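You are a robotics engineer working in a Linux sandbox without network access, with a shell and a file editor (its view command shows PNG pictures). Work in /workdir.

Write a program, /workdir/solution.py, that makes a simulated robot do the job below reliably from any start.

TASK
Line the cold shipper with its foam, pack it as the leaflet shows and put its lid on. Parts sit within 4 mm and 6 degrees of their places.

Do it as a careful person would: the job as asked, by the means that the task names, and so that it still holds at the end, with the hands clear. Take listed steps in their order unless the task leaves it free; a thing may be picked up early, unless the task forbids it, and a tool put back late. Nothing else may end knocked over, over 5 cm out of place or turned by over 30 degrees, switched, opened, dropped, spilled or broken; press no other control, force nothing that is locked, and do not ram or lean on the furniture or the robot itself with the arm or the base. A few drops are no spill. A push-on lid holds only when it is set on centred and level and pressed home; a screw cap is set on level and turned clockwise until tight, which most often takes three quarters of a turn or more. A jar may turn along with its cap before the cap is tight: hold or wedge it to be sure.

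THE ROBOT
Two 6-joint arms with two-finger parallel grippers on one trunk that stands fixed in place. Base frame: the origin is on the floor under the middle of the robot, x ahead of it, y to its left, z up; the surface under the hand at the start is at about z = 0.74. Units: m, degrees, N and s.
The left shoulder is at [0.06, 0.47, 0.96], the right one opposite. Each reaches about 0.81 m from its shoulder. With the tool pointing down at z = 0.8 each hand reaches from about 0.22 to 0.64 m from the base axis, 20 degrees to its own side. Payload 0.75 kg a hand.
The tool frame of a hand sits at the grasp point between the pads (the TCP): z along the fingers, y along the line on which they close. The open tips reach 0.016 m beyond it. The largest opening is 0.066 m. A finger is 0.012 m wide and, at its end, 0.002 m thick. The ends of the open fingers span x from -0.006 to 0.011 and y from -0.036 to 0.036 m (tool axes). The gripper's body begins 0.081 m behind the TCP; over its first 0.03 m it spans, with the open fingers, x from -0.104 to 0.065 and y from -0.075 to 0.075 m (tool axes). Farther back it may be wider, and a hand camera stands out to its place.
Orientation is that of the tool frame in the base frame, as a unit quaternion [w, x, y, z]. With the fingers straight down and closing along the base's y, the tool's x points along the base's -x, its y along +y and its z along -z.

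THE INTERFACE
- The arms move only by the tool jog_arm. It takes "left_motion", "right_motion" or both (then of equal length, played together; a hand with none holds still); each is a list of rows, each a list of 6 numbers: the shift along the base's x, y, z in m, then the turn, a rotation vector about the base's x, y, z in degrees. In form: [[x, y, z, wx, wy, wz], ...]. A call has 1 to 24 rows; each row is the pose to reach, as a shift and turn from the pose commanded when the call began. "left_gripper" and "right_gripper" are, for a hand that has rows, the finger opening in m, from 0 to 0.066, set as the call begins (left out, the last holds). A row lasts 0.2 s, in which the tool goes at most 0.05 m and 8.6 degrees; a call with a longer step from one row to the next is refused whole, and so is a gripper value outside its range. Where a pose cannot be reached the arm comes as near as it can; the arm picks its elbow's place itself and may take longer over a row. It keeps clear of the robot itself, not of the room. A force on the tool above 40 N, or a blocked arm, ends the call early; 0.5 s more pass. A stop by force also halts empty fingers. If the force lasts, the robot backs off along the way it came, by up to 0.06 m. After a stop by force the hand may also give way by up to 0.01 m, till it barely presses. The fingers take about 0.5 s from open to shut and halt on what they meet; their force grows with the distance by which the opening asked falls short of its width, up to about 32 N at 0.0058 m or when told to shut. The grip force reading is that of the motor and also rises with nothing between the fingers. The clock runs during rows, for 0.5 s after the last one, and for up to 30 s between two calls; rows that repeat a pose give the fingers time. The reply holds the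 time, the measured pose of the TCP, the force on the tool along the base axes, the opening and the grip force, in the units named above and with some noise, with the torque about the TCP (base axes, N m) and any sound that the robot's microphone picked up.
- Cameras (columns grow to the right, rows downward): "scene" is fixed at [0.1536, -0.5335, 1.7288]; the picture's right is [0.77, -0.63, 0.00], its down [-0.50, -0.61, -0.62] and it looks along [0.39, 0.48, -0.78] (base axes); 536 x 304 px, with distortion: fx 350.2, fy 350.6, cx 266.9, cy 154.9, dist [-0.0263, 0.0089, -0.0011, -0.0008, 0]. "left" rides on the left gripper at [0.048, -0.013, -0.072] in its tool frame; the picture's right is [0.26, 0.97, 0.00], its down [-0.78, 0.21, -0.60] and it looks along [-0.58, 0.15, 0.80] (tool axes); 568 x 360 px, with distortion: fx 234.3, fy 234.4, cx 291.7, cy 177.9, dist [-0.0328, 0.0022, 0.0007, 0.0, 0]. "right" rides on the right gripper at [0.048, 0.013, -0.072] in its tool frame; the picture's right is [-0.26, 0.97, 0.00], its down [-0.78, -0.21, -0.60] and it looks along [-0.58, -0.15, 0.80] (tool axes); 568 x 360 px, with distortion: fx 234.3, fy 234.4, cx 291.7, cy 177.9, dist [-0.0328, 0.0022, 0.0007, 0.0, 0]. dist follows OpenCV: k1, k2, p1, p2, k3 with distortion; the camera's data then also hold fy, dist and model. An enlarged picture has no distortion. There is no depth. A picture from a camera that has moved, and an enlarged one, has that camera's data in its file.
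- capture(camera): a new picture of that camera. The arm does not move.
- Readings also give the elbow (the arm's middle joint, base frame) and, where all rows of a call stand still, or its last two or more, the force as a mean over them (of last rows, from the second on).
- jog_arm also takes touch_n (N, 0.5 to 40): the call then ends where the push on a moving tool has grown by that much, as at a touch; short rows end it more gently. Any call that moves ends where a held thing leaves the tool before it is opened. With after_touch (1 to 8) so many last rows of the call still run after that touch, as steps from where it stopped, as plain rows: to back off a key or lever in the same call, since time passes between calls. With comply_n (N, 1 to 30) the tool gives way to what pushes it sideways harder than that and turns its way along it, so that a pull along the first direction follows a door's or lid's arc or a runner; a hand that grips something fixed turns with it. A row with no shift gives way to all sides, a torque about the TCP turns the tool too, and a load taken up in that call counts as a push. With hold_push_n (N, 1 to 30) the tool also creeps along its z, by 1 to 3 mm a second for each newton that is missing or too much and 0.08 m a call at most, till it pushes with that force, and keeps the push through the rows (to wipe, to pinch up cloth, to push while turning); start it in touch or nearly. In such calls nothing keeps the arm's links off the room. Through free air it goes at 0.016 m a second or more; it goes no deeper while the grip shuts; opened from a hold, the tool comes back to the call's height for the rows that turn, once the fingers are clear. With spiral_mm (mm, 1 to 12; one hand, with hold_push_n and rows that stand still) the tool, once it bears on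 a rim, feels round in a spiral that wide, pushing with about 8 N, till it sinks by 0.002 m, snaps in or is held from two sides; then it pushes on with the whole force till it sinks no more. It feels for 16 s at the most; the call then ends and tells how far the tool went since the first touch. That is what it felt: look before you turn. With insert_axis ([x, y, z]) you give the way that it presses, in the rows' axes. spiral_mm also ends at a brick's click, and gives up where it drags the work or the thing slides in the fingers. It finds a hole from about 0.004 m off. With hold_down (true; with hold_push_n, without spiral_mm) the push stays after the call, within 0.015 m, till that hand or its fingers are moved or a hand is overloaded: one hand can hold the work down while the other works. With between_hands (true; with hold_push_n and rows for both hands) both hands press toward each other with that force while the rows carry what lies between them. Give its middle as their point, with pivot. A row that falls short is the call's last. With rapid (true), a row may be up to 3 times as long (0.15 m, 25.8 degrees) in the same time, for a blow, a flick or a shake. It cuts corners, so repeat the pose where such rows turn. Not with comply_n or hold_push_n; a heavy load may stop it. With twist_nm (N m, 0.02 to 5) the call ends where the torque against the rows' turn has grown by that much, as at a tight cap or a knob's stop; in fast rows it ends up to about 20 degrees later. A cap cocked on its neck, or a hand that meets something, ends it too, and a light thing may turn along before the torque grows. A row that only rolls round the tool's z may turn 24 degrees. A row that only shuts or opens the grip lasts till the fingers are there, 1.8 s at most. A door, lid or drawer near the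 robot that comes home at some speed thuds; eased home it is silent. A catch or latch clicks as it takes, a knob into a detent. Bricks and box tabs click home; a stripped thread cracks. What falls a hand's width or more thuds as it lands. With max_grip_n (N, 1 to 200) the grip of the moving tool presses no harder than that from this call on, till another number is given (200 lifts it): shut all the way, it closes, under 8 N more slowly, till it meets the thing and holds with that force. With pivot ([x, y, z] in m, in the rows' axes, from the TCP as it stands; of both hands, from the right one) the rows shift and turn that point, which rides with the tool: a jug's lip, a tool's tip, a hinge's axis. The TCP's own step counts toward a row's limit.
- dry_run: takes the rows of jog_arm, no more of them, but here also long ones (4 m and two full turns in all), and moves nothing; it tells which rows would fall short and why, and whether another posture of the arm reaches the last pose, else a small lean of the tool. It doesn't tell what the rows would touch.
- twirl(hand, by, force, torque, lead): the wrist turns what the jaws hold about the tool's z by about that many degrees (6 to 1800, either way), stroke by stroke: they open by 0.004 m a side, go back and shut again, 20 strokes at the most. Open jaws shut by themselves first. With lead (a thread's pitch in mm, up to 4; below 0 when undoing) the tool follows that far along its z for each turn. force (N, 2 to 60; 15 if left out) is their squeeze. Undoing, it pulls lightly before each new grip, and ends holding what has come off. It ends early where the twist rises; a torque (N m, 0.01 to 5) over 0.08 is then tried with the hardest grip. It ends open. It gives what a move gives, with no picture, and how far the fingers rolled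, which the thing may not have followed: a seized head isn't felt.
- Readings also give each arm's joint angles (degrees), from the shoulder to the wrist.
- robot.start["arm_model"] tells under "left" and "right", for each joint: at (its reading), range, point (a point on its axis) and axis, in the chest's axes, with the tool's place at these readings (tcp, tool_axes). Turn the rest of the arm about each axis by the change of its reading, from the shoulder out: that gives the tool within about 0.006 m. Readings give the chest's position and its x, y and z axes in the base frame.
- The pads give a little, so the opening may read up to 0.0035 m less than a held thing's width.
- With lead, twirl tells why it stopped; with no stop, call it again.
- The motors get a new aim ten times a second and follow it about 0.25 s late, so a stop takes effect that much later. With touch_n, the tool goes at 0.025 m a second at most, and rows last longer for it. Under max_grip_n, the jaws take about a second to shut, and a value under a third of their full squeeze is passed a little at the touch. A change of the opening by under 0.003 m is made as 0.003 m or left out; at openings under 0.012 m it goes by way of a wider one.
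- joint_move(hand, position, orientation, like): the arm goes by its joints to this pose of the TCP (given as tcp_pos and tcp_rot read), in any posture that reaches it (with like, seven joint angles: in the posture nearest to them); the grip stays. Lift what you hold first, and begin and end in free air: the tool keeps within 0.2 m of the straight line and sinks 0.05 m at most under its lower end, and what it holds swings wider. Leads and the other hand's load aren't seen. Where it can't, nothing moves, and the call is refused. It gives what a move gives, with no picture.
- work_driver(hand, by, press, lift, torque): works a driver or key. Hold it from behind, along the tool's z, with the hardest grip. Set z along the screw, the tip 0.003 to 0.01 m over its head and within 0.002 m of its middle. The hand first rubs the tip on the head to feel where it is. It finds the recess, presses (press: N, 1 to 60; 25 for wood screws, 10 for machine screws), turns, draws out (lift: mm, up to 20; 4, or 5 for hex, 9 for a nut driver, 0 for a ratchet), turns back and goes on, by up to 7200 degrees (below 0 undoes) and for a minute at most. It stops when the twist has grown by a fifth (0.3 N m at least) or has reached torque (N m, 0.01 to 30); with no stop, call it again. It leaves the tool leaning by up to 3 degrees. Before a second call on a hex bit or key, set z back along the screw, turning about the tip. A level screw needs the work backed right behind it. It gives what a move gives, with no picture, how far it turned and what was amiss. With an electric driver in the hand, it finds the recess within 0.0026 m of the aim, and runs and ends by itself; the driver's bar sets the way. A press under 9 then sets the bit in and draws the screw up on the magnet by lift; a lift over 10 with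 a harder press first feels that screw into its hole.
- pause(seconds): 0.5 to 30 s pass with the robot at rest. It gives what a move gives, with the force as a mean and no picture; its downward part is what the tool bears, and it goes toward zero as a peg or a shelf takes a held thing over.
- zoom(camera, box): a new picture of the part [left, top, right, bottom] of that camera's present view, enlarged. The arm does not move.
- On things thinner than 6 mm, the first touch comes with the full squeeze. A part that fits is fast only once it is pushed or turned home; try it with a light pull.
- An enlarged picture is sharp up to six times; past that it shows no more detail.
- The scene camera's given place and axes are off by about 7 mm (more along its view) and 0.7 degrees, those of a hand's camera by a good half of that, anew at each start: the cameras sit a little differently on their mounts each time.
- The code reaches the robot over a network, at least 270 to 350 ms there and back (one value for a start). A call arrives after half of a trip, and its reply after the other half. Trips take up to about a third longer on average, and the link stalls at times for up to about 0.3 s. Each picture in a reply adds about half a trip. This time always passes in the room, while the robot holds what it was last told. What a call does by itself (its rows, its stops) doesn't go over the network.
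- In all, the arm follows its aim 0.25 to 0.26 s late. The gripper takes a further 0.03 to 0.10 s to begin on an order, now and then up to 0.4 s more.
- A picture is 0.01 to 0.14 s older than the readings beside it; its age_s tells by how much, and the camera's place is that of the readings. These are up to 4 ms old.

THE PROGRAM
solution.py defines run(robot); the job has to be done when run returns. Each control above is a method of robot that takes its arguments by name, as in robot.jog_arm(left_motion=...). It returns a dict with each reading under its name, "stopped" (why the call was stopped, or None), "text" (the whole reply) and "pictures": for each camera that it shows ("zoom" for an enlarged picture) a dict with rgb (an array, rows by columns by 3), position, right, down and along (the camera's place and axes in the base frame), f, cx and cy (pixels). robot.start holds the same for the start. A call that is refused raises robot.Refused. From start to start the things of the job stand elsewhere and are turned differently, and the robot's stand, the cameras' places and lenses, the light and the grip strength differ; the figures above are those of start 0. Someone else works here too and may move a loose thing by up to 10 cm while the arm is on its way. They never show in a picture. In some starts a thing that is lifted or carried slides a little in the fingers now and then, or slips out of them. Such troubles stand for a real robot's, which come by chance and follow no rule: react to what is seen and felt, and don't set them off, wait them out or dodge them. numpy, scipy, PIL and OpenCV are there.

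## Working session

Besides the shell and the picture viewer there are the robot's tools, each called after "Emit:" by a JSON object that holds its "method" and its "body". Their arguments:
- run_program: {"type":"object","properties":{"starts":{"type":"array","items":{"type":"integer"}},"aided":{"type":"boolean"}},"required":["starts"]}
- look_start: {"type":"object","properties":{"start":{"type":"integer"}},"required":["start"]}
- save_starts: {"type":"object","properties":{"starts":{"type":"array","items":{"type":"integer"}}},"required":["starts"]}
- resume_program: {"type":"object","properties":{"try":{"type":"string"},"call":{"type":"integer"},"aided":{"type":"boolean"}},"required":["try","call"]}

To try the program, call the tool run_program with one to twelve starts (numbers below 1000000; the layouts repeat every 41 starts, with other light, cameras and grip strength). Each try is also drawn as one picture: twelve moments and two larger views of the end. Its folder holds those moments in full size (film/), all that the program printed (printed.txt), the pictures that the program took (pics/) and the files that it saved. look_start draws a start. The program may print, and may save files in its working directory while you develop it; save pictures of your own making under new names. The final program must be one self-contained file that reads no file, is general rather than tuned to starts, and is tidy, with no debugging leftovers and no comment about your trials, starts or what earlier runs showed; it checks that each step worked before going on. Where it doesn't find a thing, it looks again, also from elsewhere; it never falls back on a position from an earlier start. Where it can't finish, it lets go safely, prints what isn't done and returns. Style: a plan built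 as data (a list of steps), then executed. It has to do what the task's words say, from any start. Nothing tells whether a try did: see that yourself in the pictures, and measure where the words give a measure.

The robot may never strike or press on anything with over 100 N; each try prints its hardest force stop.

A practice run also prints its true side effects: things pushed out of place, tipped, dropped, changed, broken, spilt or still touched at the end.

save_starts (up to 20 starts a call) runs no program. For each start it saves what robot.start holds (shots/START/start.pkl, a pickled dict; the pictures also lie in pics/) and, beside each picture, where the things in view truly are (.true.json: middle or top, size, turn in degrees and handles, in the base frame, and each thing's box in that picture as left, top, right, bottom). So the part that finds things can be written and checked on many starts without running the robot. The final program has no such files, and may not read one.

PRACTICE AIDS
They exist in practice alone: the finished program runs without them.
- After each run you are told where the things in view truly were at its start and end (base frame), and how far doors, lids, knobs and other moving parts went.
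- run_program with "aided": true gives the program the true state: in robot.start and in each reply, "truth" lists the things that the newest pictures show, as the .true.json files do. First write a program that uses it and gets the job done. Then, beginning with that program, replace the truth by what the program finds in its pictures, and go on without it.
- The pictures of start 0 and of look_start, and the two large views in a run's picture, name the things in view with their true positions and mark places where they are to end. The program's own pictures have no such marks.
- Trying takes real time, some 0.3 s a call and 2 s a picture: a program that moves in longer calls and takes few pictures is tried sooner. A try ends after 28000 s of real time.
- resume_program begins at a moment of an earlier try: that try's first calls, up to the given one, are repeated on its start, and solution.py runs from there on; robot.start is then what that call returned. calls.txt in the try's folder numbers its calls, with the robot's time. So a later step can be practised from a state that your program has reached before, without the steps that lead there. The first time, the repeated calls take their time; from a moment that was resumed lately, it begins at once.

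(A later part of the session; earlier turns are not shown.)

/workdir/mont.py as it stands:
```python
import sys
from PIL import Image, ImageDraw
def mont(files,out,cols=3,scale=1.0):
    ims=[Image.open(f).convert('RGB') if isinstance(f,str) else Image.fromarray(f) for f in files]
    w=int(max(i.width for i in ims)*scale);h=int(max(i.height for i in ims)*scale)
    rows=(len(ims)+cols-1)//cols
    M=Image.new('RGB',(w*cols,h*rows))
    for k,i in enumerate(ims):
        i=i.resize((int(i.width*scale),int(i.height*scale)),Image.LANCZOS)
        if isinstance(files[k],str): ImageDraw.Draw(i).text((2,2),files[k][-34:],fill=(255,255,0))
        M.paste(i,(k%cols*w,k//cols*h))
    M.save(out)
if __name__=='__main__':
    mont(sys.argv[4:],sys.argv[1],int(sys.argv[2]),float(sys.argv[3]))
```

```bash
cd /workdir; cat src/f_belief.py src/g_track.py
```

```text
# ---------------------------------------------------------------- where everything is

def spread(shift, turn, squash=0.0):
    """Standard deviations of a frame's pose, from millimetres and degrees."""
    return np.r_[np.ones(3) * shift * MM, np.ones(3) * turn * DEG, squash]


def on_bench(shift, turn):
    return spread((shift, shift, 0.1), (0.03, 0.03, turn))


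def adjoint(T):
    """Maps a small motion in T's own axes to a twist in the base frame."""
    R = T[:3, :3]
    return np.block([[R, np.cross(T[:3, 3], R.T).T], [np.zeros((3, 3)), R]])


class Frame:
    """Something with an uncertain pose that rides on another frame, or on none."""

    def __init__(self, belief, name, local, doubt, parent=None, solids=(), soft_axis=1):
        self.belief, self.name, self.local, self.parent = belief, name, local, parent
        self.solids, self.soft_axis, self.squash = list(solids), soft_axis, 0.0
        self.slot = belief.extend(doubt)
        belief.frames.append(self)

    def base(self):
        return self.parent.world() if self.parent else np.eye(4)

    def base_twists(self):
        return self.parent.twists() if self.parent else np.zeros((6, len(self.belief.trial)))

    def world(self):
        step = self.belief.trial[self.slot]
        return self.base() @ self.local @ pose(step[:3], rot(step[3:6]))

    def shape(self):
        """The pose together with the squash that foam takes in a grip."""
        scale = np.ones(4)
        scale[self.soft_axis] += self.squash + self.belief.trial[self.slot][6]
        return self.world() * scale

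    def twists(self):
        """How each number of the belief's state moves this frame."""
        G = self.base_twists()
        G[:, self.slot][:, :6] += adjoint(self.world())
        return G

    def absorb(self, trial):
        step = trial[self.slot]
        self.local = self.local @ pose(step[:3], rot(step[3:6]))
        self.squash = float(np.clip(self.squash + step[6], -0.7, 0))

    def attach(self, parent):
        """Ride on another frame from now on, from the same place and with the same doubt."""
        T, G = self.world(), self.twists()
        self.parent = parent
        self.local = inv(self.base()) @ T
        change = np.eye(len(self.belief.trial))
        change[self.slot][:6] = np.linalg.solve(adjoint(T), G - self.base_twists())
        self.belief.cov = change @ self.belief.cov @ change.T

    def blur(self, doubt, about=(0, 0, 0)):
        """Add doubt; turns are about the given point of this frame."""
        root = np.diag(doubt)
        root[:6] = adjoint(pose(about)) @ root[:6]
        self.belief.cov[self.slot, self.slot] += root @ root.T

    def forget(self, keep):
        self.belief.cov[self.slot] *= keep
        self.belief.cov[:, self.slot] *= keep

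    def put(self, local, doubt, parent=None, about=(0, 0, 0)):
        self.local, self.parent, self.squash = local, parent, 0.0
        self.forget(0)
        self.blur(doubt, about)


class Tool(Frame):
    """The true pose of a hand: its joints are offset, sag under gravity and have play."""

    def __init__(self, belief, arm):
        super().__init__(belief, arm.hand + " hand", np.eye(4), WOBBLE, solids=GRIPPER)
        self.arm, self.q, self.play = arm, arm.q, np.zeros(6)
        self.errors = JOINT_ERRORS.ravel().copy()
        self.error_slot = belief.extend(JOINT_DOUBTS.ravel())

    def causes(self, q):
        """What each joint's offset, sag and play is multiplied by in this posture."""
        T, points, axes = self.arm.chain(q)
        centres = np.array([points[2], points[4], apply(T, (-0.01, 0, -0.11))])
        levers = np.cross(centres[None] - points[:, None], (0, 0, -1)) @ axes[..., None]
        return np.array([np.ones(6), np.sum(levers[..., 0] * BORNE, 1), self.play])

    def angles(self, q):
        errors = self.errors + self.belief.trial[self.error_slot]
        return q + np.sum(self.causes(q) * errors.reshape(3, 6), 0)

    def base(self):
        return self.arm.fk(self.angles(self.q))

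    def base_twists(self):
        _, points, axes = self.arm.chain(self.angles(self.q))
        G = np.zeros((6, len(self.belief.trial)))
        screws = np.c_[np.cross(points, axes), axes].T
        G[:, self.error_slot] = np.tile(screws, 3) * self.causes(self.q).ravel()
        return G

    def absorb(self, trial):
        super().absorb(trial)
        self.errors += trial[self.error_slot]

    def follow(self):
        """Take over the arm's new reading; what was learnt locally fades with the way."""
        way = self.arm.q - self.q
        self.q, self.play = self.arm.q, np.clip(self.play + way / (0.3 * DEG), -1, 1)
        keep = np.exp(-np.linalg.norm(way) / (60 * DEG))
        self.local = moved(np.eye(4), keep * between(np.eye(4), self.local))
        self.forget(keep)
        self.blur(WOBBLE * np.sqrt(1 - keep ** 2))

    def at(self, q):
        return self.arm.fk(self.angles(q)) @ self.local

    def solve(self, T, near=None):
        """The joint readings at which the hand is truly at T, or None."""
        true = self.arm.ik(T @ inv(self.local), near)
        if true is None:
            return None
        q = true
        for _ in range(3):
            q = true - (self.angles(q) - q)
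        return q


class Belief:
    """A Kalman filter over the poses of things, hands and cameras."""

    def __init__(self):
        self.frames, self.cov, self.trial = [], np.zeros((0, 0)), np.zeros(0)

    def extend(self, doubt):
        old = len(self.trial)
        self.cov = np.pad(self.cov, (0, len(doubt)))
        self.cov[old:, old:] = np.diag(np.square(doubt))
        self.trial = np.zeros(len(self.cov))
        return slice(old, len(self.cov))

    def commit(self, cov):
        for frame in self.frames:
            frame.absorb(self.trial)
        self.cov, self.trial = cov, np.zeros(len(cov))

    def cast(self, eye, rays, without=None):
        """Distance, material, surface normal and solid number of what each ray meets first."""
        depth = np.where(rays[:, 2] < -1e-6, (TABLE - eye[2]) / np.minimum(rays[:, 2], -1e-6), 99)
        material = np.where(depth < 99, BENCH, UNKNOWN)
        normal, number = np.tile([0.0, 0, 1], (len(rays), 1)), np.zeros(len(rays), int)
        count = 0
        for frame in self.frames:
            if not frame.solids or frame is without:
                continue
            back = np.linalg.inv(frame.shape())
            local_eye, local_rays = apply(back, eye), rays @ back[:3, :3].T
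            for solid in frame.solids:
                count += 1
                met, t, facing = solid.hit(local_eye, local_rays)
                first = t < depth[met]
                met = met[first]
                depth[met], number[met] = t[first], count if solid.exact else -1
                material[met], normal[met] = solid.material, unit(facing[first] @ back[:3, :3])
        return depth, material, normal, number


# ---------------------------------------------------------------- fitting shapes to edges

class Outline:
    """Points on the edges of some frames that a picture should show."""

    def __init__(self, belief, frames, picture):
        self.picture = picture
        camera = picture.camera.world()
        eye, R, f = camera[:3, 3], camera[:3, :3], picture.f[0]
        points, along, owner = self.sample(frames, eye, f)
        local, along = (points - eye) @ R, along @ R
        depth = np.maximum(local[:, 2], 1e-3)
        plane = local[:, :2] / depth[:, None]
        tangent = along[:, :2] - plane * along[:, 2:]
        seen = (depth > 0.02) & picture.contains(picture.pixels(np.clip(plane, -9, 9)), 4)
        seen = np.flatnonzero(seen & (np.linalg.norm(tangent, axis=1) > 0.15))
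        across = unit(tangent) @ [[0, 1], [-1, 0]]

        steps = np.array([-2.2, -0.2, 0, 0.2, 2.2])[:, None, None] / f
        rays = np.insert((plane[seen] + steps * across[seen]).reshape(-1, 2), 2, 1, axis=1)
        reach, material, normal, number = (
            a.reshape(5, len(seen), *a.shape[1:]) for a in belief.cast(eye, rays @ R.T))
        clear = (np.maximum(reach[1], reach[3]) > depth[seen] - 1.5 * MM) & (number.min(0) >= 0)
        clear &= (reach[2] > depth[seen] - 0.5 * MM)
        clear &= (material[0] == material[1]) & (material[3] == material[4])
        bold = material[1] != material[3]
        alone = np.minimum(np.sum(normal[0] * normal[1], 1), np.sum(normal[3] * normal[4], 1)) > 0.9
        fold = (np.sum(normal[1] * normal[3], 1) < 0.6) | (np.abs(reach[1] - reach[3]) > 0.02)
        chosen = clear & (bold | alone & fold & (material[1] != ROBOT))
        keep = seen[chosen]

        self.points, self.owner = points[keep], owner[keep]
        self.plane, self.across, self.bold = plane[keep], across[keep], bold[chosen]
        self.scale = f / depth[keep]
        self.sides = material[[1, 3]][:, chosen]
        self.behind = reach[[1, 3]][:, chosen] > depth[keep] + 4 * MM
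        light = np.log(ALBEDO[material] * (1.6 + normal[..., 2]))
        self.brighter = (light[3] - light[1])[chosen]

        pull = np.c_[self.across, -np.sum(self.across * self.plane, 1)] @ R.T * self.scale[:, None]
        wrench = np.c_[pull, np.cross(self.points, pull)]
        self.pull = pull
        self.jacobian = -wrench @ picture.camera.twists()
        for k, frame in enumerate(frames):
            mine = self.owner == k
            self.jacobian[mine] += wrench[mine] @ frame.twists()
            own = apply(np.linalg.inv(frame.shape()), self.points[mine])[:, frame.soft_axis]
            self.jacobian[mine, frame.slot.stop - 1] += own * (
                pull[mine] @ frame.world()[:3, frame.soft_axis])

    @staticmethod
    def sample(frames, eye, f):
        """Points every few pixels along the edges, their directions and their frames."""
        ends, owner = [], []
        for k, frame in enumerate(frames):
            shape = frame.shape()
            local_eye = apply(np.linalg.inv(shape), eye)
            for solid in frame.solids:
                if solid.exact:
                    ends.append(apply(shape, solid.edges(local_eye)))
                    owner += [k] * len(ends[-1])
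        ends = np.concatenate(ends)
        away = np.linalg.norm(ends - eye, axis=2)
        span = f * np.linalg.norm(np.diff(unit(ends - eye), axis=1)[:, 0], axis=1)
        counts = (span / np.clip(span.sum() / 500, 2.5, 8) + 0.6).astype(int)
        edge = np.repeat(np.arange(len(ends)), counts)
        share = (np.arange(len(edge)) - (np.cumsum(counts) - counts)[edge] + 0.5) / counts[edge]
        share = share * away[edge, 0] / (share * away[edge, 0] + (1 - share) * away[edge, 1])
        run = ends[edge, 1] - ends[edge, 0]
        return ends[edge, 0] + share[:, None] * run, unit(run), np.array(owner)[edge]

    def evidence(self, reach):
        """How much like its edge each step across looks, and where exactly that edge lies."""
        picture, steps = self.picture, np.arange(-reach - 3, reach + 4)
        across = self.across[:, None] / picture.f[0]
        line = self.plane[:, None] + steps[:, None] * across
        lines = [picture.pixels(line + k * across @ [[0, 1], [-1, 0]]) for k in (-1.5, 0, 1.5)]
        colour = np.mean([picture.colours(pixels) for pixels in lines], 0)
        change = (colour[:, 2:] - colour[:, :-2]) / 2
        slope = np.linalg.norm(change, axis=2)
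        before, here, after = slope[:, 1:-3], slope[:, 2:-2], slope[:, 3:-1]
        place = steps[3:-3] + np.clip(
            0.5 * (after - before) / np.maximum(2 * here - before - after, 1e-6), -0.5, 0.5)
        level = 2.5 + 0.025 * colour[:, 3:-3].mean(2)
        score = (here >= before) * (here > after) * here ** 2 / (here ** 2 + level ** 2)
        score *= 0.75 + 0.25 * np.minimum(here / (6 * level), 1)

        parts = [slice(0, -6), slice(6, None)], [slice(1, -5), slice(5, -1)]
        chance = [np.mean([picture.chances(pixels, side[:, None]) for pixels in lines], 0)
                  for side in self.sides]
        for k in (0, 1):
            fits = np.maximum(*(chance[k][:, part[k]] for part in parts))
            other = np.minimum(*(chance[1 - k][:, part[k]] for part in parts))
            vague = np.isin(self.sides[k], (BENCH, UNKNOWN, PESTO)) | self.behind[k] & self.bold
            fits = np.maximum(fits, vague[:, None] * 0.7 * (1 - other))
            score *= 0.08 + 0.92 * np.minimum(1.5 * fits, 1)
        grey = np.isin(self.sides, (FOAM, TRAY)).all(0) | ~self.bold
        wrong = change[:, 2:-2].sum(2) * self.brighter[:, None] < 0
        score[wrong & (grey & (np.abs(self.brighter) > 0.25))[:, None]] *= 0.3
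        return score * picture.contains(lines[1][:, 3:-3]), place


def align(A, origin, score, place, weight, guesses, widths):
    """Slide each guess to the edges near it, ever more narrowly; return the best one."""
    reach, rows = score.shape[1] // 2, np.arange(len(A))
    for width in widths:
        bell = np.exp(-0.5 * (np.arange(-int(3 * width) - 1, int(3 * width) + 2) / width) ** 2)
        mass = ndimage.convolve1d(score, bell, axis=1, mode="constant")
        sharp = ndimage.convolve1d(score ** 2, bell, axis=1, mode="constant")
        aim = ndimage.convolve1d(score ** 2 * place, bell, axis=1, mode="constant") / (sharp + 1e-9)
        mass[:, [0, -1]] = 0
        worth = np.log(0.15 + np.minimum(mass, 1))

        def cells(guesses):
            return np.clip(np.rint(guesses @ A.T - origin) + reach, 0, 2 * reach).astype(int)

        def best(guesses, count):
            merit = 2 * worth[rows, cells(guesses)] @ weight - 0.5 * np.sum(guesses ** 2, 1)
            return guesses[np.argsort(-merit)[:count]]

        guesses = best(guesses, 40)
        for _ in range(4):
            cell = cells(guesses)
            trust = weight * mass[rows, cell] / (mass[rows, cell] + 0.25) * 4 / max(width, 1)
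            information = (trust[:, None] * A.T) @ A + np.eye(A.shape[1])
            pull = (trust * (aim[rows, cell] + origin)) @ A
            guesses = np.linalg.solve(information, pull[..., None])[..., 0]
    return best(guesses, 1)[0]


class Fit:
    """The best match of some frames' edges to pictures, within what the belief allows."""

    def __init__(self, belief, frames, pictures):
        self.belief, self.quality, self.support, self.surprise = belief, 0.0, 0.0, 0.0
        values, vectors = np.linalg.eigh(belief.cov)
        self.root = vectors * np.sqrt(np.maximum(values, 0))
        for turn in range(6):
            self.outlines = [Outline(belief, frames, picture) for picture in pictures]
            self.outlines = [o for o in self.outlines if len(o.points) >= 8]
            if not self.outlines:
                self.quality = self.support = 0.0
                break
            if self.improve(wide=turn == 0) < (0.7 if turn else 0.3):
                break
        self.trial, belief.trial = belief.trial, np.zeros(len(belief.trial))

    def improve(self, wide):
        """One round of matching; returns how far it moved the edges, in pixels."""
        H = np.concatenate([o.jacobian for o in self.outlines])
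        U, sizes, Vt = np.linalg.svd(H @ self.root, full_matrices=False)
        rank = max(1, int(np.sum(sizes > 0.02)))
        A, self.basis = U[:, :rank] * sizes[:rank], self.root @ Vt[:rank].T
        origin = H @ self.belief.trial
        doubt = np.percentile(np.linalg.norm(A, axis=1), 90)
        reach = int(np.clip(3 * doubt + 5, 7, 90 if wide else 12))
        score, place = (np.concatenate(a) for a in zip(*(o.evidence(reach) for o in self.outlines)))
        share = np.concatenate([np.where(o.bold, 1, 0.5) * min(0.5, 50 / len(o.bold))
                                for o in self.outlines])

        random = np.random.default_rng(0)
        guesses = np.linalg.lstsq(A, origin, rcond=None)[0][None]
        if wide:
            others = random.normal(size=(int(np.clip(60 * doubt ** 2, 200, 5000)), rank))
        else:
            step = np.minimum(1, 2.0 * np.sqrt(len(A)) / sizes[:rank])
            others = guesses + step * random.normal(size=(60, rank))
        widths = [w for w in (12, 6, 3) if w <= reach / 4] + [1.6, 0.9]
        found = align(A, origin, score, place, share, np.r_[guesses, others], widths)

        noise = np.concatenate([0.45 ** 2 + (0.3 * MM * o.scale) ** 2 for o in self.outlines])
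        for _ in range(4):
            miss = place - (A @ found - origin)[:, None]
            match = score * np.exp(-0.5 * miss ** 2 / (0.8 + 2 * noise[:, None]))
            self.match = match.max(1)
            self.aim = place[np.arange(len(A)), match.argmax(1)]
            trust = share * self.match / (self.match + 0.2) / noise
            self.information = (trust * A.T) @ A + np.eye(rank)
            found = np.linalg.solve(self.information, (trust * (self.aim + origin)) @ A)
        self.belief.trial = self.basis @ found
        self.support = share @ np.minimum(self.match / 0.5, 1)
        self.quality, self.surprise = self.support / share.sum(), np.linalg.norm(found)
        return np.percentile(np.abs(A @ found - origin), 90)

    def good(self, quality=0.5):
        return self.quality > quality and self.support > 6 and self.surprise < 7

    def accept(self):
        gain = np.eye(len(self.information)) - np.linalg.inv(self.information)
        self.belief.trial = self.trial
        self.belief.commit(self.belief.cov - self.basis @ gain @ self.basis.T)
```

```bash
cd /workdir; cat dims.py off.py explore.py layouts.py
```

```text
D=dict(bl=237,bw=145,bh=82,wall=3,floor=3,
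 pl=229,pw=137,pt=10,pc=3,tl=191,tw=99,th=18,pd=57,px=37,sw=24,sl=86,sx=80,dt=14,dl=80,dh=88,dc=2,
 ll=229,lt=18,lh=96,c=3,cz=5,shl=99,ct=3,czt=4,
 rl=255,rw=150,rh=15,rsl=231,rsw=20,rss=101,
 il=84,iw=22,ih=76,ic=4,icy=2,icz=6,ib=2.5,cd=18,ch=89,icr=4,
 jd=52,jb=3,jcd=54,jch=70,jh=82,
 Ll=239,Lw=147,Lh=28,hl=100,hw=16,hz=47,hh=56,hp=10,hx=42,hpw=14,
 fz=16,fx0=0,fx1=11,fy=2,fX0=-3,fX1=19,fY=12,fy0=0)
def shapes(D):
    g=dict(D); globals().update({'_'+k:v for k,v in g.items()})
    def panel(L): return [Solid(FOAM,block((L-2*_c,_lt-2*_c,0),(L,_lt,_cz),(L,_lt,_lh-_czt),(L-2*_ct,_lt-2*_ct,_lh)))]
    def finger(s):
        tip=np.array([(x,s*y,z) for z,xs,ys in ((_fz,(_fx0,_fx1),(_fy0,_fy)),(-20,(_fX0,_fX1),(_fy0,_fY))) for x in xs for y in ys])*MM
        return [Solid(ROBOT,tip)]
    return dict(
    box=[Solid(CARD,block((_bl,_bw,0),(_bl,_bw,_bh)),[block((_bl-2*_wall,_bw-2*_wall,_floor),(_bl-2*_wall,_bw-2*_wall,_bh))])],
    pad=[Solid(FOAM,block((_pl-2*_pc,_pw-2*_pc,0),(_pl,_pw,5),(_pl,_pw,_pt))),
         Solid(TRAY,block((_tl,_tw,_pt),(_tl,_tw,_th)),[h for s in (-1,1) for h in (drum((_pd,_pt),(_pd,_th),at=(s*_px,0)),block((_sw,_sl,_pt),(_sw,_sl,_th),at=(s*_sx,0)))]),
         Solid(FOAM,block((_dt,_dl,_th),(_dt,_dl,_dh-_dc),(_dt-2*_dc,_dl-2*_dc,_dh)))],
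    long=panel(_ll),short=panel(_shl),
    rack=[Solid(CARD,block((_rl,_rw,0),(_rl,_rw,_rh)),[block((L,_rsw,0),(L,_rsw,_rh),at=at) for L,at in ((_rsl,(0,55)),(_rsl,(0,0)),(_rss,(64,-55)),(_rss,(-64,-55)))])],
    brick=[Solid(ICE,block((_il-2*_ib,_iw-2*_ib,0),(_il,_iw,4),(_il,_iw,_ih-_icz),(_il-2*_ic,_iw-2*_icy,_ih),corner=_icr)),Solid(FOAM,drum((_cd,_ih),(_cd,_ch),sides=16))],
    jar=[Solid(PESTO,drum((_jd-2*_jb,0),(_jd,4),(_jd,_jch))),Solid(CAP,drum((_jcd,_jch),(_jcd,_jh)))],
    lid=[Solid(CARD,block((_Ll,_Lw,0),(_Ll,_Lw,_Lh))),Solid(FOAM,block((_hl,_hw,_hz),(_hl,_hw,_hh-1.5),(_hl-3,_hw-3,_hh))),
         *[Solid(FOAM,block((_hp,_hpw,_Lh),(_hp,_hpw,_hz),at=(s*_hx,0))) for s in (-1,1)]],
    fingerp=finger(1),fingerm=finger(-1))
import os; os.environ['OPENBLAS_NUM_THREADS']='1'
import pickle,time,sys
for f in ('a_head','b_arm','c_shapes','e_picture','f_belief','g_track'): exec(compile(open(f'/workdir/src/{f}.py').read(),f,'exec'))
exec(open('/workdir/dims.py').read())
if os.path.exists('/workdir/dims.pkl'): D.update(pickle.load(open('/workdir/dims.pkl','rb')))
from mont import mont
np.set_printoptions(suppress=True,linewidth=200)
WOBBLE=spread(3,1.2)
JOINT_ERRORS=np.zeros((3,6)); JOINT_DOUBTS=np.array([[1,1.5,1.5,2,2.5,2],[0,2,4,10,10,0],[.1,.1,.1,.2,.2,.2]])*DEG
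BORNE=np.array([[0,0,0],[1,.7,1],[0,.7,1],[0,0,1],[0,0,1],[0,0,1]])
GRIPPER=[Solid(ROBOT,block((70,170,-150),(70,170,-85)),exact=False),Solid(ROBOT,block((70,60,-130),(70,60,-80),at=(-70,0)),exact=False)]
def fbase(s): return [Solid(ROBOT,MM*np.array([(x,s*y,z) for z,xs,ys in ((-20,(-3,20),(0,14)),(-33,(-4,31),(0,24)),(-50,(-6,31),(0,27)),(-80,(-9,22),(0,30))) for x in xs for y in ys]),exact=False)]
KIND={'cold shipper':'box','foam floor pad':'pad','long foam panel':'long','short foam panel':'short','ice brick':'brick','frozen pesto jar':'jar','shipper lid':'lid'}
def draw(pic,fits,scale=1):
    im=cv2.resize(pic.rgb.astype(np.uint8),None,fx=scale,fy=scale,interpolation=cv2.INTER_CUBIC)
    for f in fits:
        k=0
        for o in f.outlines:
            m=f.match[k:k+len(o.points)]; k+=len(m)
            if o.picture is not pic: continue
            for u,mm,b in zip(pic.pixels(o.plane),m,o.bold):
                cv2.circle(im,tuple(int(v) for v in ((u+.5)*scale-.5)*16),12,((255,255,0) if b else (0,255,255)) if mm>0.25 else (255,0,0),-1,cv2.LINE_AA,4)
    return im
class W:
    def __init__(s,st,exact=True):
        s.b=b=Belief(); s.S=S=shapes(D); s.arm={h:Arm(h,st) for h in HANDS}; s.tool={h:Tool(b,s.arm[h]) for h in HANDS}; s.cam={}; s.fing={}
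        for c,p in st['pictures'].items():
            C=pose(p['position'],Rotation.from_matrix(np.c_[p['right'],p['down'],p['along']]).as_matrix())
            s.cam[c]=Frame(b,c,C,spread((6,6,10),0.6)) if c=='scene' else Frame(b,c,inv(s.arm[c].home)@C,spread(3,0.4),s.tool[c])
        for h in HANDS: s.fing[h]=[Frame(b,n,np.eye(4),spread(0.1,0.05),s.tool[h],S[n]+fbase(sg)) for n,sg in (('fingerm',-1),('fingerp',1))]
        s.things=[]
        for t in st['truth']:
            if t['name'] in KIND:
                k=KIND[t['name']]; s.things.append(Frame(b,k,flat(*t['centre'][:2],(t['yaw']+90*(k=='brick'))*DEG),on_bench(0.4,0.35),None,S[k]))
        L=min([t.local for t in s.things if t.name=='long'],key=lambda T:T[0,3])
        s.things.append(Frame(b,'rack',L.copy(),on_bench(0.2,0.05),None,S['rack']))
        s.things.sort(key=lambda t:['box','pad','lid','rack','brick','jar','short','long'].index(t.name))
    def set(s,p):
        for h in HANDS:
            s.arm[h].q=p['q'][h]; s.tool[h].follow(); s.tool[h].play=p['side'][h]
            for f,sg in zip(s.fing[h],(-1,1)): f.put(pose((0,sg*p['width'][h]/2,0)),spread(0.1,0.05),s.tool[h])
        return Picture(p,s.cam[p['cam']])
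def process(run,verbose=True,n=None):
    P,st=pickle.load(open(run+'/pics.pkl','rb')); w=W(st); ims=[]; rec=[]
    for i,p in enumerate(P[:n]):
        t0=time.time(); pic=w.set(p); fits=[]; txt=''
        groups=[[t] for t in w.things]
        groups.sort(key=lambda g:-Outline(w.b,g,pic).bold.sum()*(1 if g[0].name in('box','pad','lid') else 0.3))
        if p['cam']!='scene': groups=[w.fing[p['cam']]]+groups
        ok=[]
        for g in groups:
            f=Fit(w.b,g,[pic])
            if f.support>0: txt+=' %s %.2f/%d/%.1f%s'%(g[0].name,f.quality,f.support,f.surprise,'' if f.good(0.4) else '!'); fits.append(f)
            if f.good(0.4): f.accept(); ok.append(g)
        if verbose: print(i,p['cam'],'%.1fs'%(time.time()-t0),txt)
        ims.append(draw(pic,fits))
        obs=[]
        for g in ok:
            for fr in g:
                o=Outline(w.b,[fr],pic)
                if len(o.points)<8: continue
                sc,pl=o.evidence(8); T=fr.world()
                obs.append(dict(kind=fr.name,id=w.b.frames.index(fr),T=T,X=o.points,pull=o.pull,score=sc.astype(np.float32),place=pl.astype(np.float32),bold=o.bold,scale=o.scale))
        C=pic.camera.world(); uv=np.stack(np.meshgrid(np.linspace(-1.3,1.3,90),np.linspace(-.8,.8,56)),-1).reshape(-1,2)*234/pic.f+(pic.size/2-pic.centre)/pic.f
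        px=pic.pixels(uv); k=pic.contains(px); uv=uv[k]; px=np.rint(px[k]).astype(int); rays=np.c_[uv,np.ones(len(uv))]@C[:3,:3].T
        d,m,nn,num=w.b.cast(C[:3,3],rays); X=C[:3,3]+d[:,None]*rays
        rec.append(dict(i=i,cam=p['cam'],tag=p['tag'],C=C,obs=obs,q=p['q'],side=p['side'],tool={h:w.tool[h].world() for h in HANDS},col=(pic.rgb[px[:,1],px[:,0]],m,num,X.astype(np.float32)),Cread=pose(p['position'],Rotation.from_matrix(np.c_[p['right'],p['down'],p['along']]).as_matrix())))
    return w,ims,rec
if __name__=='__main__':
    w,ims,rec=process(f'runs/009_start{sys.argv[1]}',n=int(sys.argv[2]))
    mont([ims[int(k)] for k in sys.argv[3:]],'m.png',3,1)
    for h in HANDS: print((w.tool[h].errors.reshape(3,6)/DEG).round(2))
import sys,pickle,time
exec(open('/workdir/src/a_head.py').read())
exec(open('/workdir/src/b_arm.py').read())
np.set_printoptions(suppress=True,linewidth=200)
def eased(n):
    s=np.arange(1,n+1)/n
    return s*s*(3-2*s)
class X:
    def __init__(s,robot):
        s.r=robot; s.arm={h:Arm(h,robot.start) for h in HANDS}; s.last=robot.start; s.pics=[]; s.verbose=False; s.truth={}
        s.note(robot.start)
        for h in HANDS: s.sync(h)
    def note(s,r):
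        s.last=r
        for a in s.arm.values(): a.read(r)
        ex=[l for l in r['text'].split('\n') if not l.startswith(('left_','right_','chest','clock','left joints','right joints'))]
        if ex: print(ex)
    def things(s,name): return sorted([t for t in s.r.start['truth'] if t['name']==name],key=lambda t:t['centre'])
    def sync(s,h):
        a=s.arm[h]; T=raised(a.reading,0.005); w=Rotation.from_matrix(T[:3,:3]).as_quat()
        s.note(s.r.joint_move(hand=h,position=T[:3,3].tolist(),orientation=[w[3],*w[:3]],like=s.last[h+'_joint angles'])); a.cmd=a.command=T
    def play(s,paths,grip=None,learn=True,**kw0):
        n=len(list(paths.values())[0]); before={h:s.arm[h].q for h in paths}
        cm={h:s.arm[h].lead(p,s.arm[h].q) for h,p in paths.items()}
        for k in range(0,n,24):
            kw=dict(kw0)
            for h in paths:
                a=s.arm[h]; P=[a.fk(q) for q in cm[h][k:k+24]]
                kw[h+'_motion']=[(between(a.command,T)*[1,1,1,1/DEG,1/DEG,1/DEG]).tolist() for T in P]
                if grip is not None: kw[h+'_gripper']=grip
                a.command=P[-1]
            s.note(s.r.jog_arm(**kw))
        for h in paths:
            a=s.arm[h]
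            if learn: a.learn(cm[h][-1],before[h])
            if s.verbose: print(h,'err',(between(a.fk(paths[h][-1]),a.reading)/np.repeat([MM,DEG],3)).round(1),'lag',(a.lag/DEG).round(2).tolist(),s.last[h+'_wrist_force'],a.width)
    def go(s,grip=None,line=False,learn=True,settle=0,**tg):
        n=2; Q={}
        for h,T in tg.items():
            a=s.arm[h]; Q[h]=a.ik(T)
            if Q[h] is None: print('unreachable',h,T[:3,3]); Q[h]=a.q; tg[h]=a.reading
            e=between(a.reading,tg[h]); n=max(n,1+np.linalg.norm(e[:3])/0.02,1+np.linalg.norm(e[3:])/(4*DEG),1+np.abs(Q[h]-a.q).max()/(4*DEG))
        n=int(np.ceil(n)); paths={}
        for h in tg:
            a=s.arm[h]
            paths[h]=[a.ik(moved(a.reading,between(a.reading,tg[h])*t),a.q+(Q[h]-a.q)*t) if line else a.q+(Q[h]-a.q)*t for t in eased(n)]
        s.play(paths,grip,learn)
        if settle: s.go(settle=settle-1,**tg)
    def grip(s,h,w,**kw):
        s.note(s.r.jog_arm(**{h+'_motion':[[0]*6]*2,h+'_gripper':w},**kw)); print('grip',h,s.arm[h].width,s.last[h+'_finger_force'])
    def pic(s,cam,box=None,tag=''):
        r=s.r.capture(camera=cam) if box is None else s.r.zoom(camera=cam,box=[int(b) for b in box])
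        p=dict(list(r['pictures'].values())[0]); p.update(cam=cam,tag=tag,truth=r.get('truth'),q={h:a.q.copy() for h,a in s.arm.items()},side={h:a.side.copy() for h,a in s.arm.items()},T={h:a.reading.copy() for h,a in s.arm.items()},width={h:s.last[h+'_width'] for h in HANDS})
        s.pics.append(p); cv2.imwrite('p%02d_%s.png'%(len(s.pics)-1,tag),p['rgb'][...,::-1])
        return p
    def zoom_on(s,point,radius,tag='',cam='scene'):
        p=s.r.start['pictures'][cam]; C=pose(p['position'],np.c_[p['right'],p['down'],p['along']])
        if cam!='scene': C=s.arm[cam].reading@inv(s.arm[cam].home)@C
        d=apply(inv(C),point); z=d[2]; H,W=p['rgb'].shape[:2]
        u,v=p['cx']+p['f']*d[0]/z,p['cy']+p['f']*d[1]/z; k=p['f']*radius/z
        try: return s.pic(cam,[max(0,u-k),max(0,v-k),min(W,u+k),min(H,v+k)],tag)
        except s.r.Refused as e: print('refused',e,u,v)
    def save(s): pickle.dump((s.pics,{k:v for k,v in s.r.start.items()}),open('pics.pkl','wb'))
import json,pickle,os
import numpy as np
def truth(s):
    T={}
    for c in ('scene','left','right'):
        for t in json.load(open(f'/workdir/shots/{s}/pics/000_{c}.true.json'))['things']:
            if 'centre' in t: T[(t['name'],tuple(t['centre']))]=t
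    return list(T.values())
if __name__=='__main__':
  for s in range(41):
    if not os.path.exists(f'/workdir/shots/{s}'): continue
    d=pickle.load(open(f'/workdir/shots/{s}/start.pkl','rb')); T=truth(s)
    def g(n,sy,f=1): return ' '.join(('(%.2f %.2f %d)'%(t['centre'][0],t['centre'][1],t['yaw']%180) if f else '')+'r%.2f'%np.hypot(t['centre'][0]-.06,t['centre'][1]-sy) for t in T if t['name']==n)
    print(s,'box',g('cold shipper',.47),g('cold shipper',-.47,0),'lid',g('shipper lid',-.47),'L',g('long foam panel',.47)[:20],'jar',g('frozen pesto jar',-.47,0),'ice',g('ice brick',-.47,0),d['pictures']['scene']['position'].round(1) if s>18 else '')
```

```bash
cd /workdir; cat armerr.py fitdims.py mont.py solution.py; python3 -c "
import pickle;print({k:round(float(v),1) for k,v in pickle.load(open('dims.pkl','rb')).items()})"; ls runs runs/*|head -80
```

```text
from off import *
from scipy.optimize import least_squares
R=pickle.load(open('rec.pkl','rb')); U=np.repeat([MM,DEG],3)
mid=np.array([30,30,80,0,70,0])*DEG
models={'off':lambda q,c:[c[0]*2],'sag':lambda q,c:[c[0]*2,c[1]*[0,2,4,10,10,0]],'gain':lambda q,c:[c[0]*2,(q-mid)],'sincos':lambda q,c:[c[0]*2,np.sin(q-mid),np.cos(q-mid)-1],
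 'gain+sag':lambda q,c:[c[0]*2,(q-mid),c[1]*[0,2,4,10,10,0]],'sincos+sag':lambda q,c:[c[0]*2,np.sin(q-mid),np.cos(q-mid)-1,c[1]*[0,2,4,10,10,0]],'gain+sag+play':lambda q,c:[c[0]*2,(q-mid),c[1]*[0,2,4,10,10,0],c[2]*.1],
 'gain+sag+gplay':lambda q,c:[c[0]*2,(q-mid),c[1]*[0,2,4,10,10,0],np.tanh(c[1]/0.003)*.3]}
data=[]
for s,rec in R.items():
    P,st=pickle.load(open(f'runs/009_start{s}/pics.pkl','rb')); w=W(st)
    for h in HANDS:
        rs=[r for r in rec if r['cam']==h and sum(len(o['X']) for o in r['obs'] if o['kind'][0]!='f')>500]; t=w.tool[h]; ca=[]
        for r in rs: t.play=r['side'][h]; ca.append(t.causes(r['q'][h]))
        data.append((s,h,rs,t,w.cam[h].local,ca))
for name,m in models.items():
  for base in (0,1):
    O=[];X=[]
    for s,h,rs,t,M,ca in data:
        B=[np.array(m(r['q'][h],c))*DEG for r,c in zip(rs,ca)]; n=B[0].size
        def res(x,raw=False):
            e=x[:n].reshape(-1,6); Mx=M@pose(x[n:n+3]*3*MM,rot(x[n+3:n+6]*0.4*DEG)); B0=pose(t.arm.shoulder)@pose(x[n+6:n+9]*2*MM*base,rot(x[n+9:]*0.4*DEG*base))@pose(-t.arm.shoulder)
            o=np.array([between(np.eye(4),inv(B0@t.arm.fk(r['q'][h]+(c*e).sum(0)))@r['C']@inv(Mx))/U for r,c in zip(rs,B)])
            return o if raw else np.r_[(o/[.4,.4,.4,.1,.1,.1]).ravel(),x]
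        x=least_squares(res,np.zeros(n+12),max_nfev=5).x; O.append(res(x,True)); X.append(x)
    print(name,base,(1.48*np.median(np.abs(np.concatenate(O)),0)).round(2))
    if name=='gain+sag+gplay' and base: print(np.mean(X,0).reshape(-1,6).round(2),'\n',np.std(X,0).reshape(-1,6).round(2))
for s,rec in R.items():
  for cam in ('scene','left','right'):
    c,m,num,X=(np.concatenate([r['col'][k] for r in rec if r['cam']==cam]) for k in range(4))
    f=np.log(c+10); f=np.c_[f[:,0]-f[:,1],f[:,2]-f[:,1],f.max(1)]
    ok=(num>=0)&((m!=BENCH)|((X[:,0]>.38)&(X[:,0]<.65)&(np.abs(X[:,1])<.35)))
    print(s,cam[0],*[' %s %s'%('BCFTIGPR'[k],' '.join('%.2f'%v for v in np.median(f[ok&(m==k)],0)[:2])) for k in (0,1,2,4,5,7)])
c,m,num,X=(np.concatenate([r['col'][k] for rec in R.values() for r in rec]) for k in range(4))
f=np.log(c+10); f=np.c_[f[:,0]-f[:,1],f[:,2]-f[:,1],f.max(1)]
ok=(num>=0)&((m!=BENCH)|((X[:,0]>.38)&(X[:,0]<.65)&(np.abs(X[:,1])<.35)))
im=np.zeros((500,1500,3),np.uint8); cols=[(0,140,90),(255,140,0),(255,255,255),(255,0,255),(0,120,255),(0,255,0),(200,200,0),(255,0,0)]
for k in (6,7,4,5,1,0,2,3):
    g=f[ok&(m==k)]; g=g[np.random.permutation(len(g))[:5000]]
    for j,(u,v) in enumerate(((g[:,0]*160+310,150-g[:,1]*160),(g[:,0]*160+310,(5.7-g[:,2])*160),(g[:,1]*160+350,(5.7-g[:,2])*160))): im[np.clip(v,0,499).astype(int),j*500+np.clip(u,0,499).astype(int)]=cols[k]
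im[:,[310,810,1350]]=90; im[150,:500]=90; im[[112,272,432],500:]=90
cv2.imwrite('m.png',im[...,::-1])
from off import *
import off
from multiprocessing import Pool
def job(s): return process(f'runs/009_start{s}',False)[2]
FIX='bl bw bh pl pw dh ll lt lh shl il iw ch jcd jh Ll Lw hh fz c cz pc ib jb rsw rss rsl'.split()
if __name__=='__main__':
    R=dict(zip((0,1,5,9,18),Pool(2).map(job,(0,1,5,9,18)))); pickle.dump(R,open('rec.pkl','wb'))
    names=[k for k in D if k not in FIX]
    def verts(S): return {k:np.concatenate([c.points for s in v for c in [s.body,*s.hollows]]) for k,v in S.items()}
    S=shapes(D); V=verts(S); dV={k:[] for k in V}
    for n in names:
        V2=verts(shapes({**D,n:D[n]+0.01}))
        for k in V: dV[k].append((V2[k]-V[k])/0.01)
    E={}
    for k,v in S.items():
        e=[];o=0
        for s in v:
            for c in [s.body,*s.hollows]:
                e.append(o+np.linalg.norm(c.ends[:,:,None]-c.points,axis=3).argmin(2)); o+=len(c.points)
        E[k]=np.concatenate(e); dV[k]=np.array(dV[k])
    G=[]
    for s,rec in R.items():
        for r in rec:
            for o in r['obs']:
                k=o['kind']; X=apply(inv(o['T']),o['X']); a,b=V[k][E[k][:,0]],V[k][E[k][:,1]]
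                t=np.clip(np.einsum('ijk,jk->ij',X[:,None]-a,b-a)/np.sum((b-a)**2,1),0,1); e=np.linalg.norm(a+t[...,None]*(b-a)-X[:,None],axis=2).argmin(1); t=t[np.arange(len(X)),e]
                pl=o['pull']@o['T'][:3,:3]
                J=np.einsum('pij,ij->ip',dV[k][:,E[k][e,0]]*(1-t[:,None])+dV[k][:,E[k][e,1]]*t[:,None],pl)
                N=np.c_[pl*0.7*MM,np.cross(X,pl)*0.25*DEG]*(0.15 if k.startswith('fing') else 1)
                if np.median(o['scale'])>650: G.append((J,N,o['score'],o['place'],np.where(o['bold'],1,0.5)*min(1,100/len(X))/(0.2+(0.3*MM*o['scale'])**2)))
    p=np.zeros(len(names)); nu=[np.zeros(6) for g in G]
    for sg in (3,3,2,2,1.5,1.5,1,1,1,1):
        H=np.eye(len(p))*3; g=np.zeros(len(p)); keep=[]
        for (J,N,sc,pl,sh),n in zip(G,nu):
            m=sc*np.exp(-0.5*((pl-(J@p+N@n)[:,None])/sg)**2); d=pl[np.arange(len(J)),m.argmax(1)]; w=sh*m.max(1)/(m.max(1)+0.2)
            K=np.linalg.inv((w*N.T)@N*0.3+np.eye(6))*0.3; B=(w*J.T)@N
            H+=(w*J.T)@J-B@K@B.T; g+=(w*d)@J-B@K@((w*d)@N); keep.append((K,w,d))
        p=np.linalg.solve(H,g); nu=[K@((w*(d-J@p))@N) for (K,w,d),(J,N,*_) in zip(keep,G)]
    print(' '.join('%s=%.1f(%+.1f)'%(n,D[n]+x,x) for n,x in zip(names,p)))
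    pickle.dump({n:round(D[n]+x,2) for n,x in zip(names,p)},open('dims.pkl','wb'))
import sys
from PIL import Image, ImageDraw
def mont(files,out,cols=3,scale=1.0):
    ims=[Image.open(f).convert('RGB') if isinstance(f,str) else Image.fromarray(f) for f in files]
    w=int(max(i.width for i in ims)*scale);h=int(max(i.height for i in ims)*scale)
    rows=(len(ims)+cols-1)//cols
    M=Image.new('RGB',(w*cols,h*rows))
    for k,i in enumerate(ims):
        i=i.resize((int(i.width*scale),int(i.height*scale)),Image.LANCZOS)
        if isinstance(files[k],str): ImageDraw.Draw(i).text((2,2),files[k][-34:],fill=(255,255,0))
        M.paste(i,(k%cols*w,k//cols*h))
    M.save(out)
if __name__=='__main__':
    mont(sys.argv[4:],sys.argv[1],int(sys.argv[2]),float(sys.argv[3]))
import sys; sys.path.insert(0,'/workdir')
from explore import *
def run(robot):
    x=X(robot); rng=np.random.default_rng(int(abs(robot.start['left_tcp_pos'][0])*1e4))
    x.go(left=tool_pose((0.22,0.68,1.0),50*DEG),right=tool_pose((0.22,-0.68,1.0),-50*DEG))
    x.pic('scene',tag='all')
    for t in robot.start['truth']:
        if t['name'] in ('cold shipper','foam floor pad','shipper lid','long foam panel','ice brick','frozen pesto jar'):
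            x.zoom_on(t['centre'],0.15 if t['size'][0]>0.2 else 0.08,'z')
    for k in range(16):
        tg={}
        for h,sg in (('left',1),('right',-1)):
            while 1:
                c=[t for t in robot.start['truth'] if t['name'] in (('cold shipper','foam floor pad','short foam panel') if sg>0 else ('cold shipper','shipper lid','ice brick'))]
                c=np.array(c[rng.integers(len(c))]['centre'])
                T=tool_pose((0,0,0),rng.uniform(-130,70)*sg*DEG,rng.uniform(-25,35)*DEG)
                T=T@pose(axes=rot((rng.normal()*0.15,0,0)))
                T[:3,3]=c-apply(T,np.array([0.048,0,-0.072])+unit([-0.35,0,0.93])*rng.uniform(0.2,0.36))
                if T[2,3]>0.885 and T[1,3]*sg>0.125 and T[0,3]<0.56 and x.arm[h].ik(T) is not None: break
            tg[h]=T
        x.go(**{h:tool_pose((0.38,0.25*sg,1.02),-sg*30*DEG) for h,sg in (('left',1),('right',-1))})
        x.go(grip=[0.066,0.066,0.04,0.015][k%4],**tg)
        x.pic('left',tag='v'); x.pic('right',tag='v')
        if k%2:
            x.go(**{h:x.arm[h].fk(x.arm[h].q-x.arm[h].side*1.5*DEG*np.array([1,.5,.5,1.5,1.5,2])) for h in HANDS})
            x.pic('left',tag='w'); x.pic('right',tag='w')
    x.save()
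{'wall': 3.2, 'floor': 4.2, 'pt': 10.3, 'tl': 192.6, 'tw': 100.9, 'th': 19.8, 'pd': 55.8, 'px': 36.1, 'sw': 23.7, 'sl': 85.7, 'sx': 79.7, 'dt': 10.7, 'dl': 71.2, 'dc': 2.2, 'ct': 1.9, 'czt': 6.3, 'rl': 252.1, 'rw': 150.7, 'rh': 15.6, 'ih': 74.5, 'ic': 5.6, 'icy': 2.8, 'icz': 6.3, 'cd': 17.2, 'icr': 4.3, 'jd': 53.9, 'jch': 69.2, 'Lh': 32.1, 'hl': 98.9, 'hw': 15.6, 'hz': 45.6, 'hp': 8.6, 'hx': 44.6, 'hpw': 14.2, 'fx0': 0.8, 'fx1': 10.8, 'fy': 1.6, 'fX0': -5.2, 'fX1': 19.9, 'fY': 11.6, 'fy0': 0.4}
runs:
003_start0
004_start0
005_start0
006_start1
007_start0
008_start7
009_start0
009_start1
009_start18
009_start5
009_start9

runs/003_start0:
calls.txt
film
film.png
pics
printed.txt
solution.py

runs/004_start0:
calls.txt
film
film.png
pics
printed.txt
solution.py

runs/005_start0:
calls.txt
film
film.png
p00_pad.png
p01_bricks.png
p02_pad.png
p03_box.png
p04_pad.png
p05_box.png
p06_rack.png
p07_lid.png
p08_rack.png
p09_lid.png
p10_rack.png
p11_lid.png
pics
pics.pkl
printed.txt
solution.py

runs/006_start1:
calls.txt
film
film.png
pics
printed.txt
solution.py

runs/007_start0:
calls.txt
film
film.png
p00_wall.png
p01_wall.png
p02_wall.png
p03_.png
p04_wall.png
p05_.png
pics
pics.pkl
printed.txt
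solution.py

runs/008_start7:
calls.txt
film
film.png
p00_pad_table.png
p01_pad_above.png
p02_pad_at.png
```

View /workdir/start0/pics/000_scene.png

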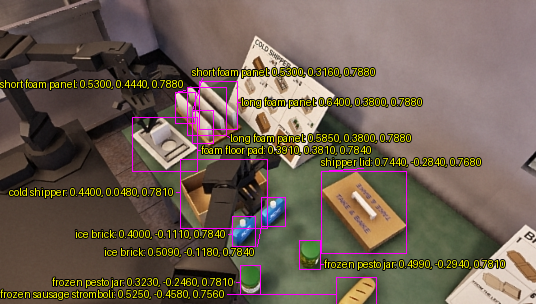

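```bash
cd /workdir; python3 layouts.py; cat shots/0/pics/000_scene.true.json | python3 -c "
import json,sys
d=json.load(sys.stdin)
for k,v in d.items():
    if k=='things':
        for t in v: print(t)
    else: print(k,v)"
```

```text
0 box (0.44 0.05 173)r0.57 r0.64 lid (0.74 -0.28 82)r0.71 L (0.64 0.38 90)r0.59  jar r0.47 r0.35 ice r0.57 r0.49 
1 box (0.42 0.10 56)r0.51 r0.67 lid (0.62 -0.29 27)r0.59 L (0.59 0.38 90)r0.54  jar r0.71 r0.34 ice r0.58 r0.49 
2 box (0.48 0.08 137)r0.58 r0.69 lid (0.55 -0.22 80)r0.55 L (0.59 0.38 90)r0.54  jar r0.41 r0.31 ice r0.49 r0.42 
3 box (0.41 0.14 164)r0.48 r0.70 lid (0.55 -0.14 91)r0.58 L (0.59 0.38 90)r0.54  jar r0.40 r0.32 ice r0.50 r0.46 
4 box (0.47 0.15 70)r0.52 r0.74 lid (0.68 -0.21 93)r0.67 L (0.64 0.43 90)r0.58  jar r0.40 r0.47 ice r0.61 r0.50 
5 box (0.54 0.05 1)r0.64 r0.70 lid (0.63 -0.24 87)r0.61 L (0.69 0.38 90)r0.64  jar r0.48 r0.38 ice r0.52 r0.50 
6 box (0.47 0.11 146)r0.55 r0.72 lid (0.62 -0.30 14)r0.59 L (0.59 0.38 90)r0.54  jar r0.63 r0.36 ice r0.45 r0.51 
7 box (0.51 -0.01 82)r0.66 r0.64 lid (0.57 -0.35 89)r0.52 L (0.59 0.28 90)r0.56  jar r0.33 r0.46 ice r0.39 r0.39 
8 box (0.42 0.01 71)r0.58 r0.60 lid (0.62 -0.33 5)r0.58 L (0.59 0.28 90)r0.56  jar r0.32 r0.26 ice r0.39 r0.51 
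9 box (0.43 0.05 3)r0.56 r0.64 lid (0.51 -0.36 172)r0.46 L (0.59 0.28 90)r0.56  jar r0.57 r0.26 ice r0.44 r0.50 
10 box (0.41 0.05 118)r0.55 r0.62 lid (0.56 -0.30 63)r0.53 L (0.59 0.33 90)r0.55  jar r0.34 r0.30 ice r0.41 r0.38 
11 box (0.58 0.09 87)r0.65 r0.76 lid (0.58 -0.22 87)r0.58 L (0.64 0.38 90)r0.59  jar r0.43 r0.58 ice r0.54 r0.47 
12 box (0.57 0.10 30)r0.63 r0.76 lid (0.60 -0.24 83)r0.59 L (0.64 0.38 90)r0.59  jar r0.41 r0.38 ice r0.55 r0.44 
13 box (0.52 0.01 57)r0.65 r0.66 lid (0.61 -0.38 25)r0.56 L (0.59 0.28 90)r0.56  jar r0.29 r0.27 ice r0.49 r0.40 
14 box (0.46 0.08 74)r0.55 r0.68 lid (0.58 -0.24 86)r0.57 L (0.64 0.38 90)r0.59  jar r0.39 r0.34 ice r0.51 r0.48 
15 box (0.51 -0.04 12)r0.69 r0.62 lid (0.62 -0.33 111)r0.57 L (0.59 0.33 90)r0.55  jar r0.28 r0.39 ice r0.44 r0.37 
16 box (0.46 0.01 25)r0.61 r0.62 lid (0.69 -0.28 169)r0.66 L (0.59 0.28 90)r0.56  jar r0.30 r0.33 ice r0.50 r0.37 
17 box (0.54 0.07 13)r0.62 r0.73 lid (0.58 -0.19 95)r0.59 L (0.64 0.38 90)r0.59  jar r0.43 r0.38 ice r0.53 r0.47 
18 box (0.42 0.12 153)r0.50 r0.69 lid (0.62 -0.25 157)r0.60 L (0.59 0.38 90)r0.54  jar r0.30 r0.34 ice r0.53 r0.39 
19 box (0.55 0.12 66)r0.60 r0.76 lid (0.67 -0.23 80)r0.65 L (0.64 0.43 90)r0.58  jar r0.61 r0.49 ice r0.53 r0.62 [0.2 0.3 1.9]
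20 box (0.46 0.17 170)r0.50 r0.75 lid (0.58 -0.19 167)r0.59 L (0.54 0.43 90)r0.48  jar r0.42 r0.27 ice r0.51 r0.49 [0.1 0.2 1.9]
21 box (0.48 0.12 17)r0.55 r0.73 lid (0.65 -0.23 82)r0.63 L (0.64 0.38 90)r0.59  jar r0.44 r0.70 ice r0.52 r0.48 [0.2 0.2 1.9]
22 box (0.45 0.03 0)r0.59 r0.63 lid (0.54 -0.25 66)r0.53 L (0.59 0.33 90)r0.55  jar r0.35 r0.27 ice r0.43 r0.39 [0.  0.1 2.2]
23 box (0.44 0.12 172)r0.52 r0.70 lid (0.61 -0.27 98)r0.59 L (0.64 0.33 90)r0.60  jar r0.77 r0.35 ice r0.59 r0.52 [0.2 0.1 2. ]
24 box (0.49 0.08 9)r0.58 r0.70 lid (0.59 -0.29 113)r0.56 L (0.59 0.33 90)r0.55  jar r0.34 r0.22 ice r0.48 r0.38 [-0.1  0.7  2. ]
25 box (0.46 0.10 87)r0.54 r0.70 lid (0.71 -0.26 4)r0.68 L (0.64 0.38 90)r0.59  jar r0.46 r0.30 ice r0.50 r0.49 [0.2 0.2 2. ]
26 box (0.47 0.09 171)r0.56 r0.69 lid (0.60 -0.16 81)r0.62 L (0.64 0.38 90)r0.59  jar r0.44 r0.36 ice r0.53 r0.50 [ 0.3 -0.2  1.8]
27 box (0.44 0.15 52)r0.49 r0.73 lid (0.59 -0.16 90)r0.61 L (0.64 0.43 90)r0.58  jar r0.37 r0.49 ice r0.55 r0.49 [-0.1  0.7  2. ]
28 box (0.53 0.04 70)r0.64 r0.69 lid (0.60 -0.30 89)r0.57 L (0.64 0.33 90)r0.60  jar r0.49 r0.40 ice r0.50 r0.45 [0.2 0.2 2. ]
29 box (0.42 0.16 110)r0.47 r0.73 lid (0.59 -0.21 86)r0.59 L (0.64 0.43 90)r0.58  jar r0.44 r0.39 ice r0.58 r0.47 [0.3 0.3 1.9]
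time_s 0.0
{'name': 'cold shipper', 'centre': [0.44, 0.048, 0.781], 'size': [0.237, 0.145, 0.082], 'yaw': -7.0, 'tilt': 0, 'foot_top_z': [0.74, 0.822], 'box': [180, 159, 267, 228]}
{'name': 'foam floor pad', 'centre': [0.391, 0.381, 0.784], 'size': [0.229, 0.137, 0.088], 'yaw': -84.0, 'tilt': 0, 'foot_top_z': [0.74, 0.828], 'box': [132, 117, 197, 171]}
{'name': 'long foam panel', 'centre': [0.64, 0.38, 0.788], 'size': [0.229, 0.018, 0.096], 'yaw': -90.0, 'tilt': 0, 'foot_top_z': [0.74, 0.836], 'box': [199, 81, 237, 129]}
{'name': 'short foam panel', 'centre': [0.53, 0.444, 0.788], 'size': [0.099, 0.018, 0.096], 'yaw': -90.0, 'tilt': 0, 'foot_top_z': [0.74, 0.836], 'box': [175, 92, 195, 123]}
{'name': 'ice brick', 'centre': [0.509, -0.118, 0.784], 'size': [0.022, 0.084, 0.089], 'yaw': -85.0, 'tilt': 0, 'foot_top_z': [0.74, 0.829], 'box': [261, 197, 285, 226]}
{'name': 'frozen pesto jar', 'centre': [0.499, -0.294, 0.781], 'size': [0.054, 0.054, 0.082], 'yaw': 72.0, 'tilt': 0, 'foot_top_z': [0.74, 0.822], 'box': [299, 240, 320, 269]}
{'name': 'long foam panel', 'centre': [0.585, 0.38, 0.788], 'size': [0.229, 0.018, 0.096], 'yaw': -90.0, 'tilt': 0, 'foot_top_z': [0.74, 0.836], 'box': [187, 87, 226, 135]}
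{'name': 'short foam panel', 'centre': [0.53, 0.316, 0.788], 'size': [0.099, 0.018, 0.096], 'yaw': -90.0, 'tilt': 0, 'foot_top_z': [0.74, 0.836], 'box': [192, 110, 213, 143]}
{'name': 'ice brick', 'centre': [0.4, -0.111, 0.784], 'size': [0.022, 0.084, 0.089], 'yaw': -76.0, 'tilt': 0, 'foot_top_z': [0.74, 0.829], 'box': [232, 216, 255, 246]}
{'name': 'frozen pesto jar', 'centre': [0.323, -0.246, 0.781], 'size': [0.054, 0.054, 0.082], 'yaw': -32.0, 'tilt': 0, 'foot_top_z': [0.74, 0.822], 'box': [240, 265, 260, 294]}
{'name': 'shipper lid', 'centre': [0.744, -0.284, 0.768], 'size': [0.239, 0.147, 0.056], 'yaw': -98.0, 'tilt': 0, 'foot_top_z': [0.74, 0.796], 'box': [321, 171, 406, 253]}
{'name': 'frozen sausage stromboli', 'centre': [0.525, -0.458, 0.756], 'size': [0.046, 0.14, 0.032], 'yaw': -87.0, 'tilt': 0, 'foot_top_z': [0.74, 0.772], 'box': [336, 277, 376, 312]}
```

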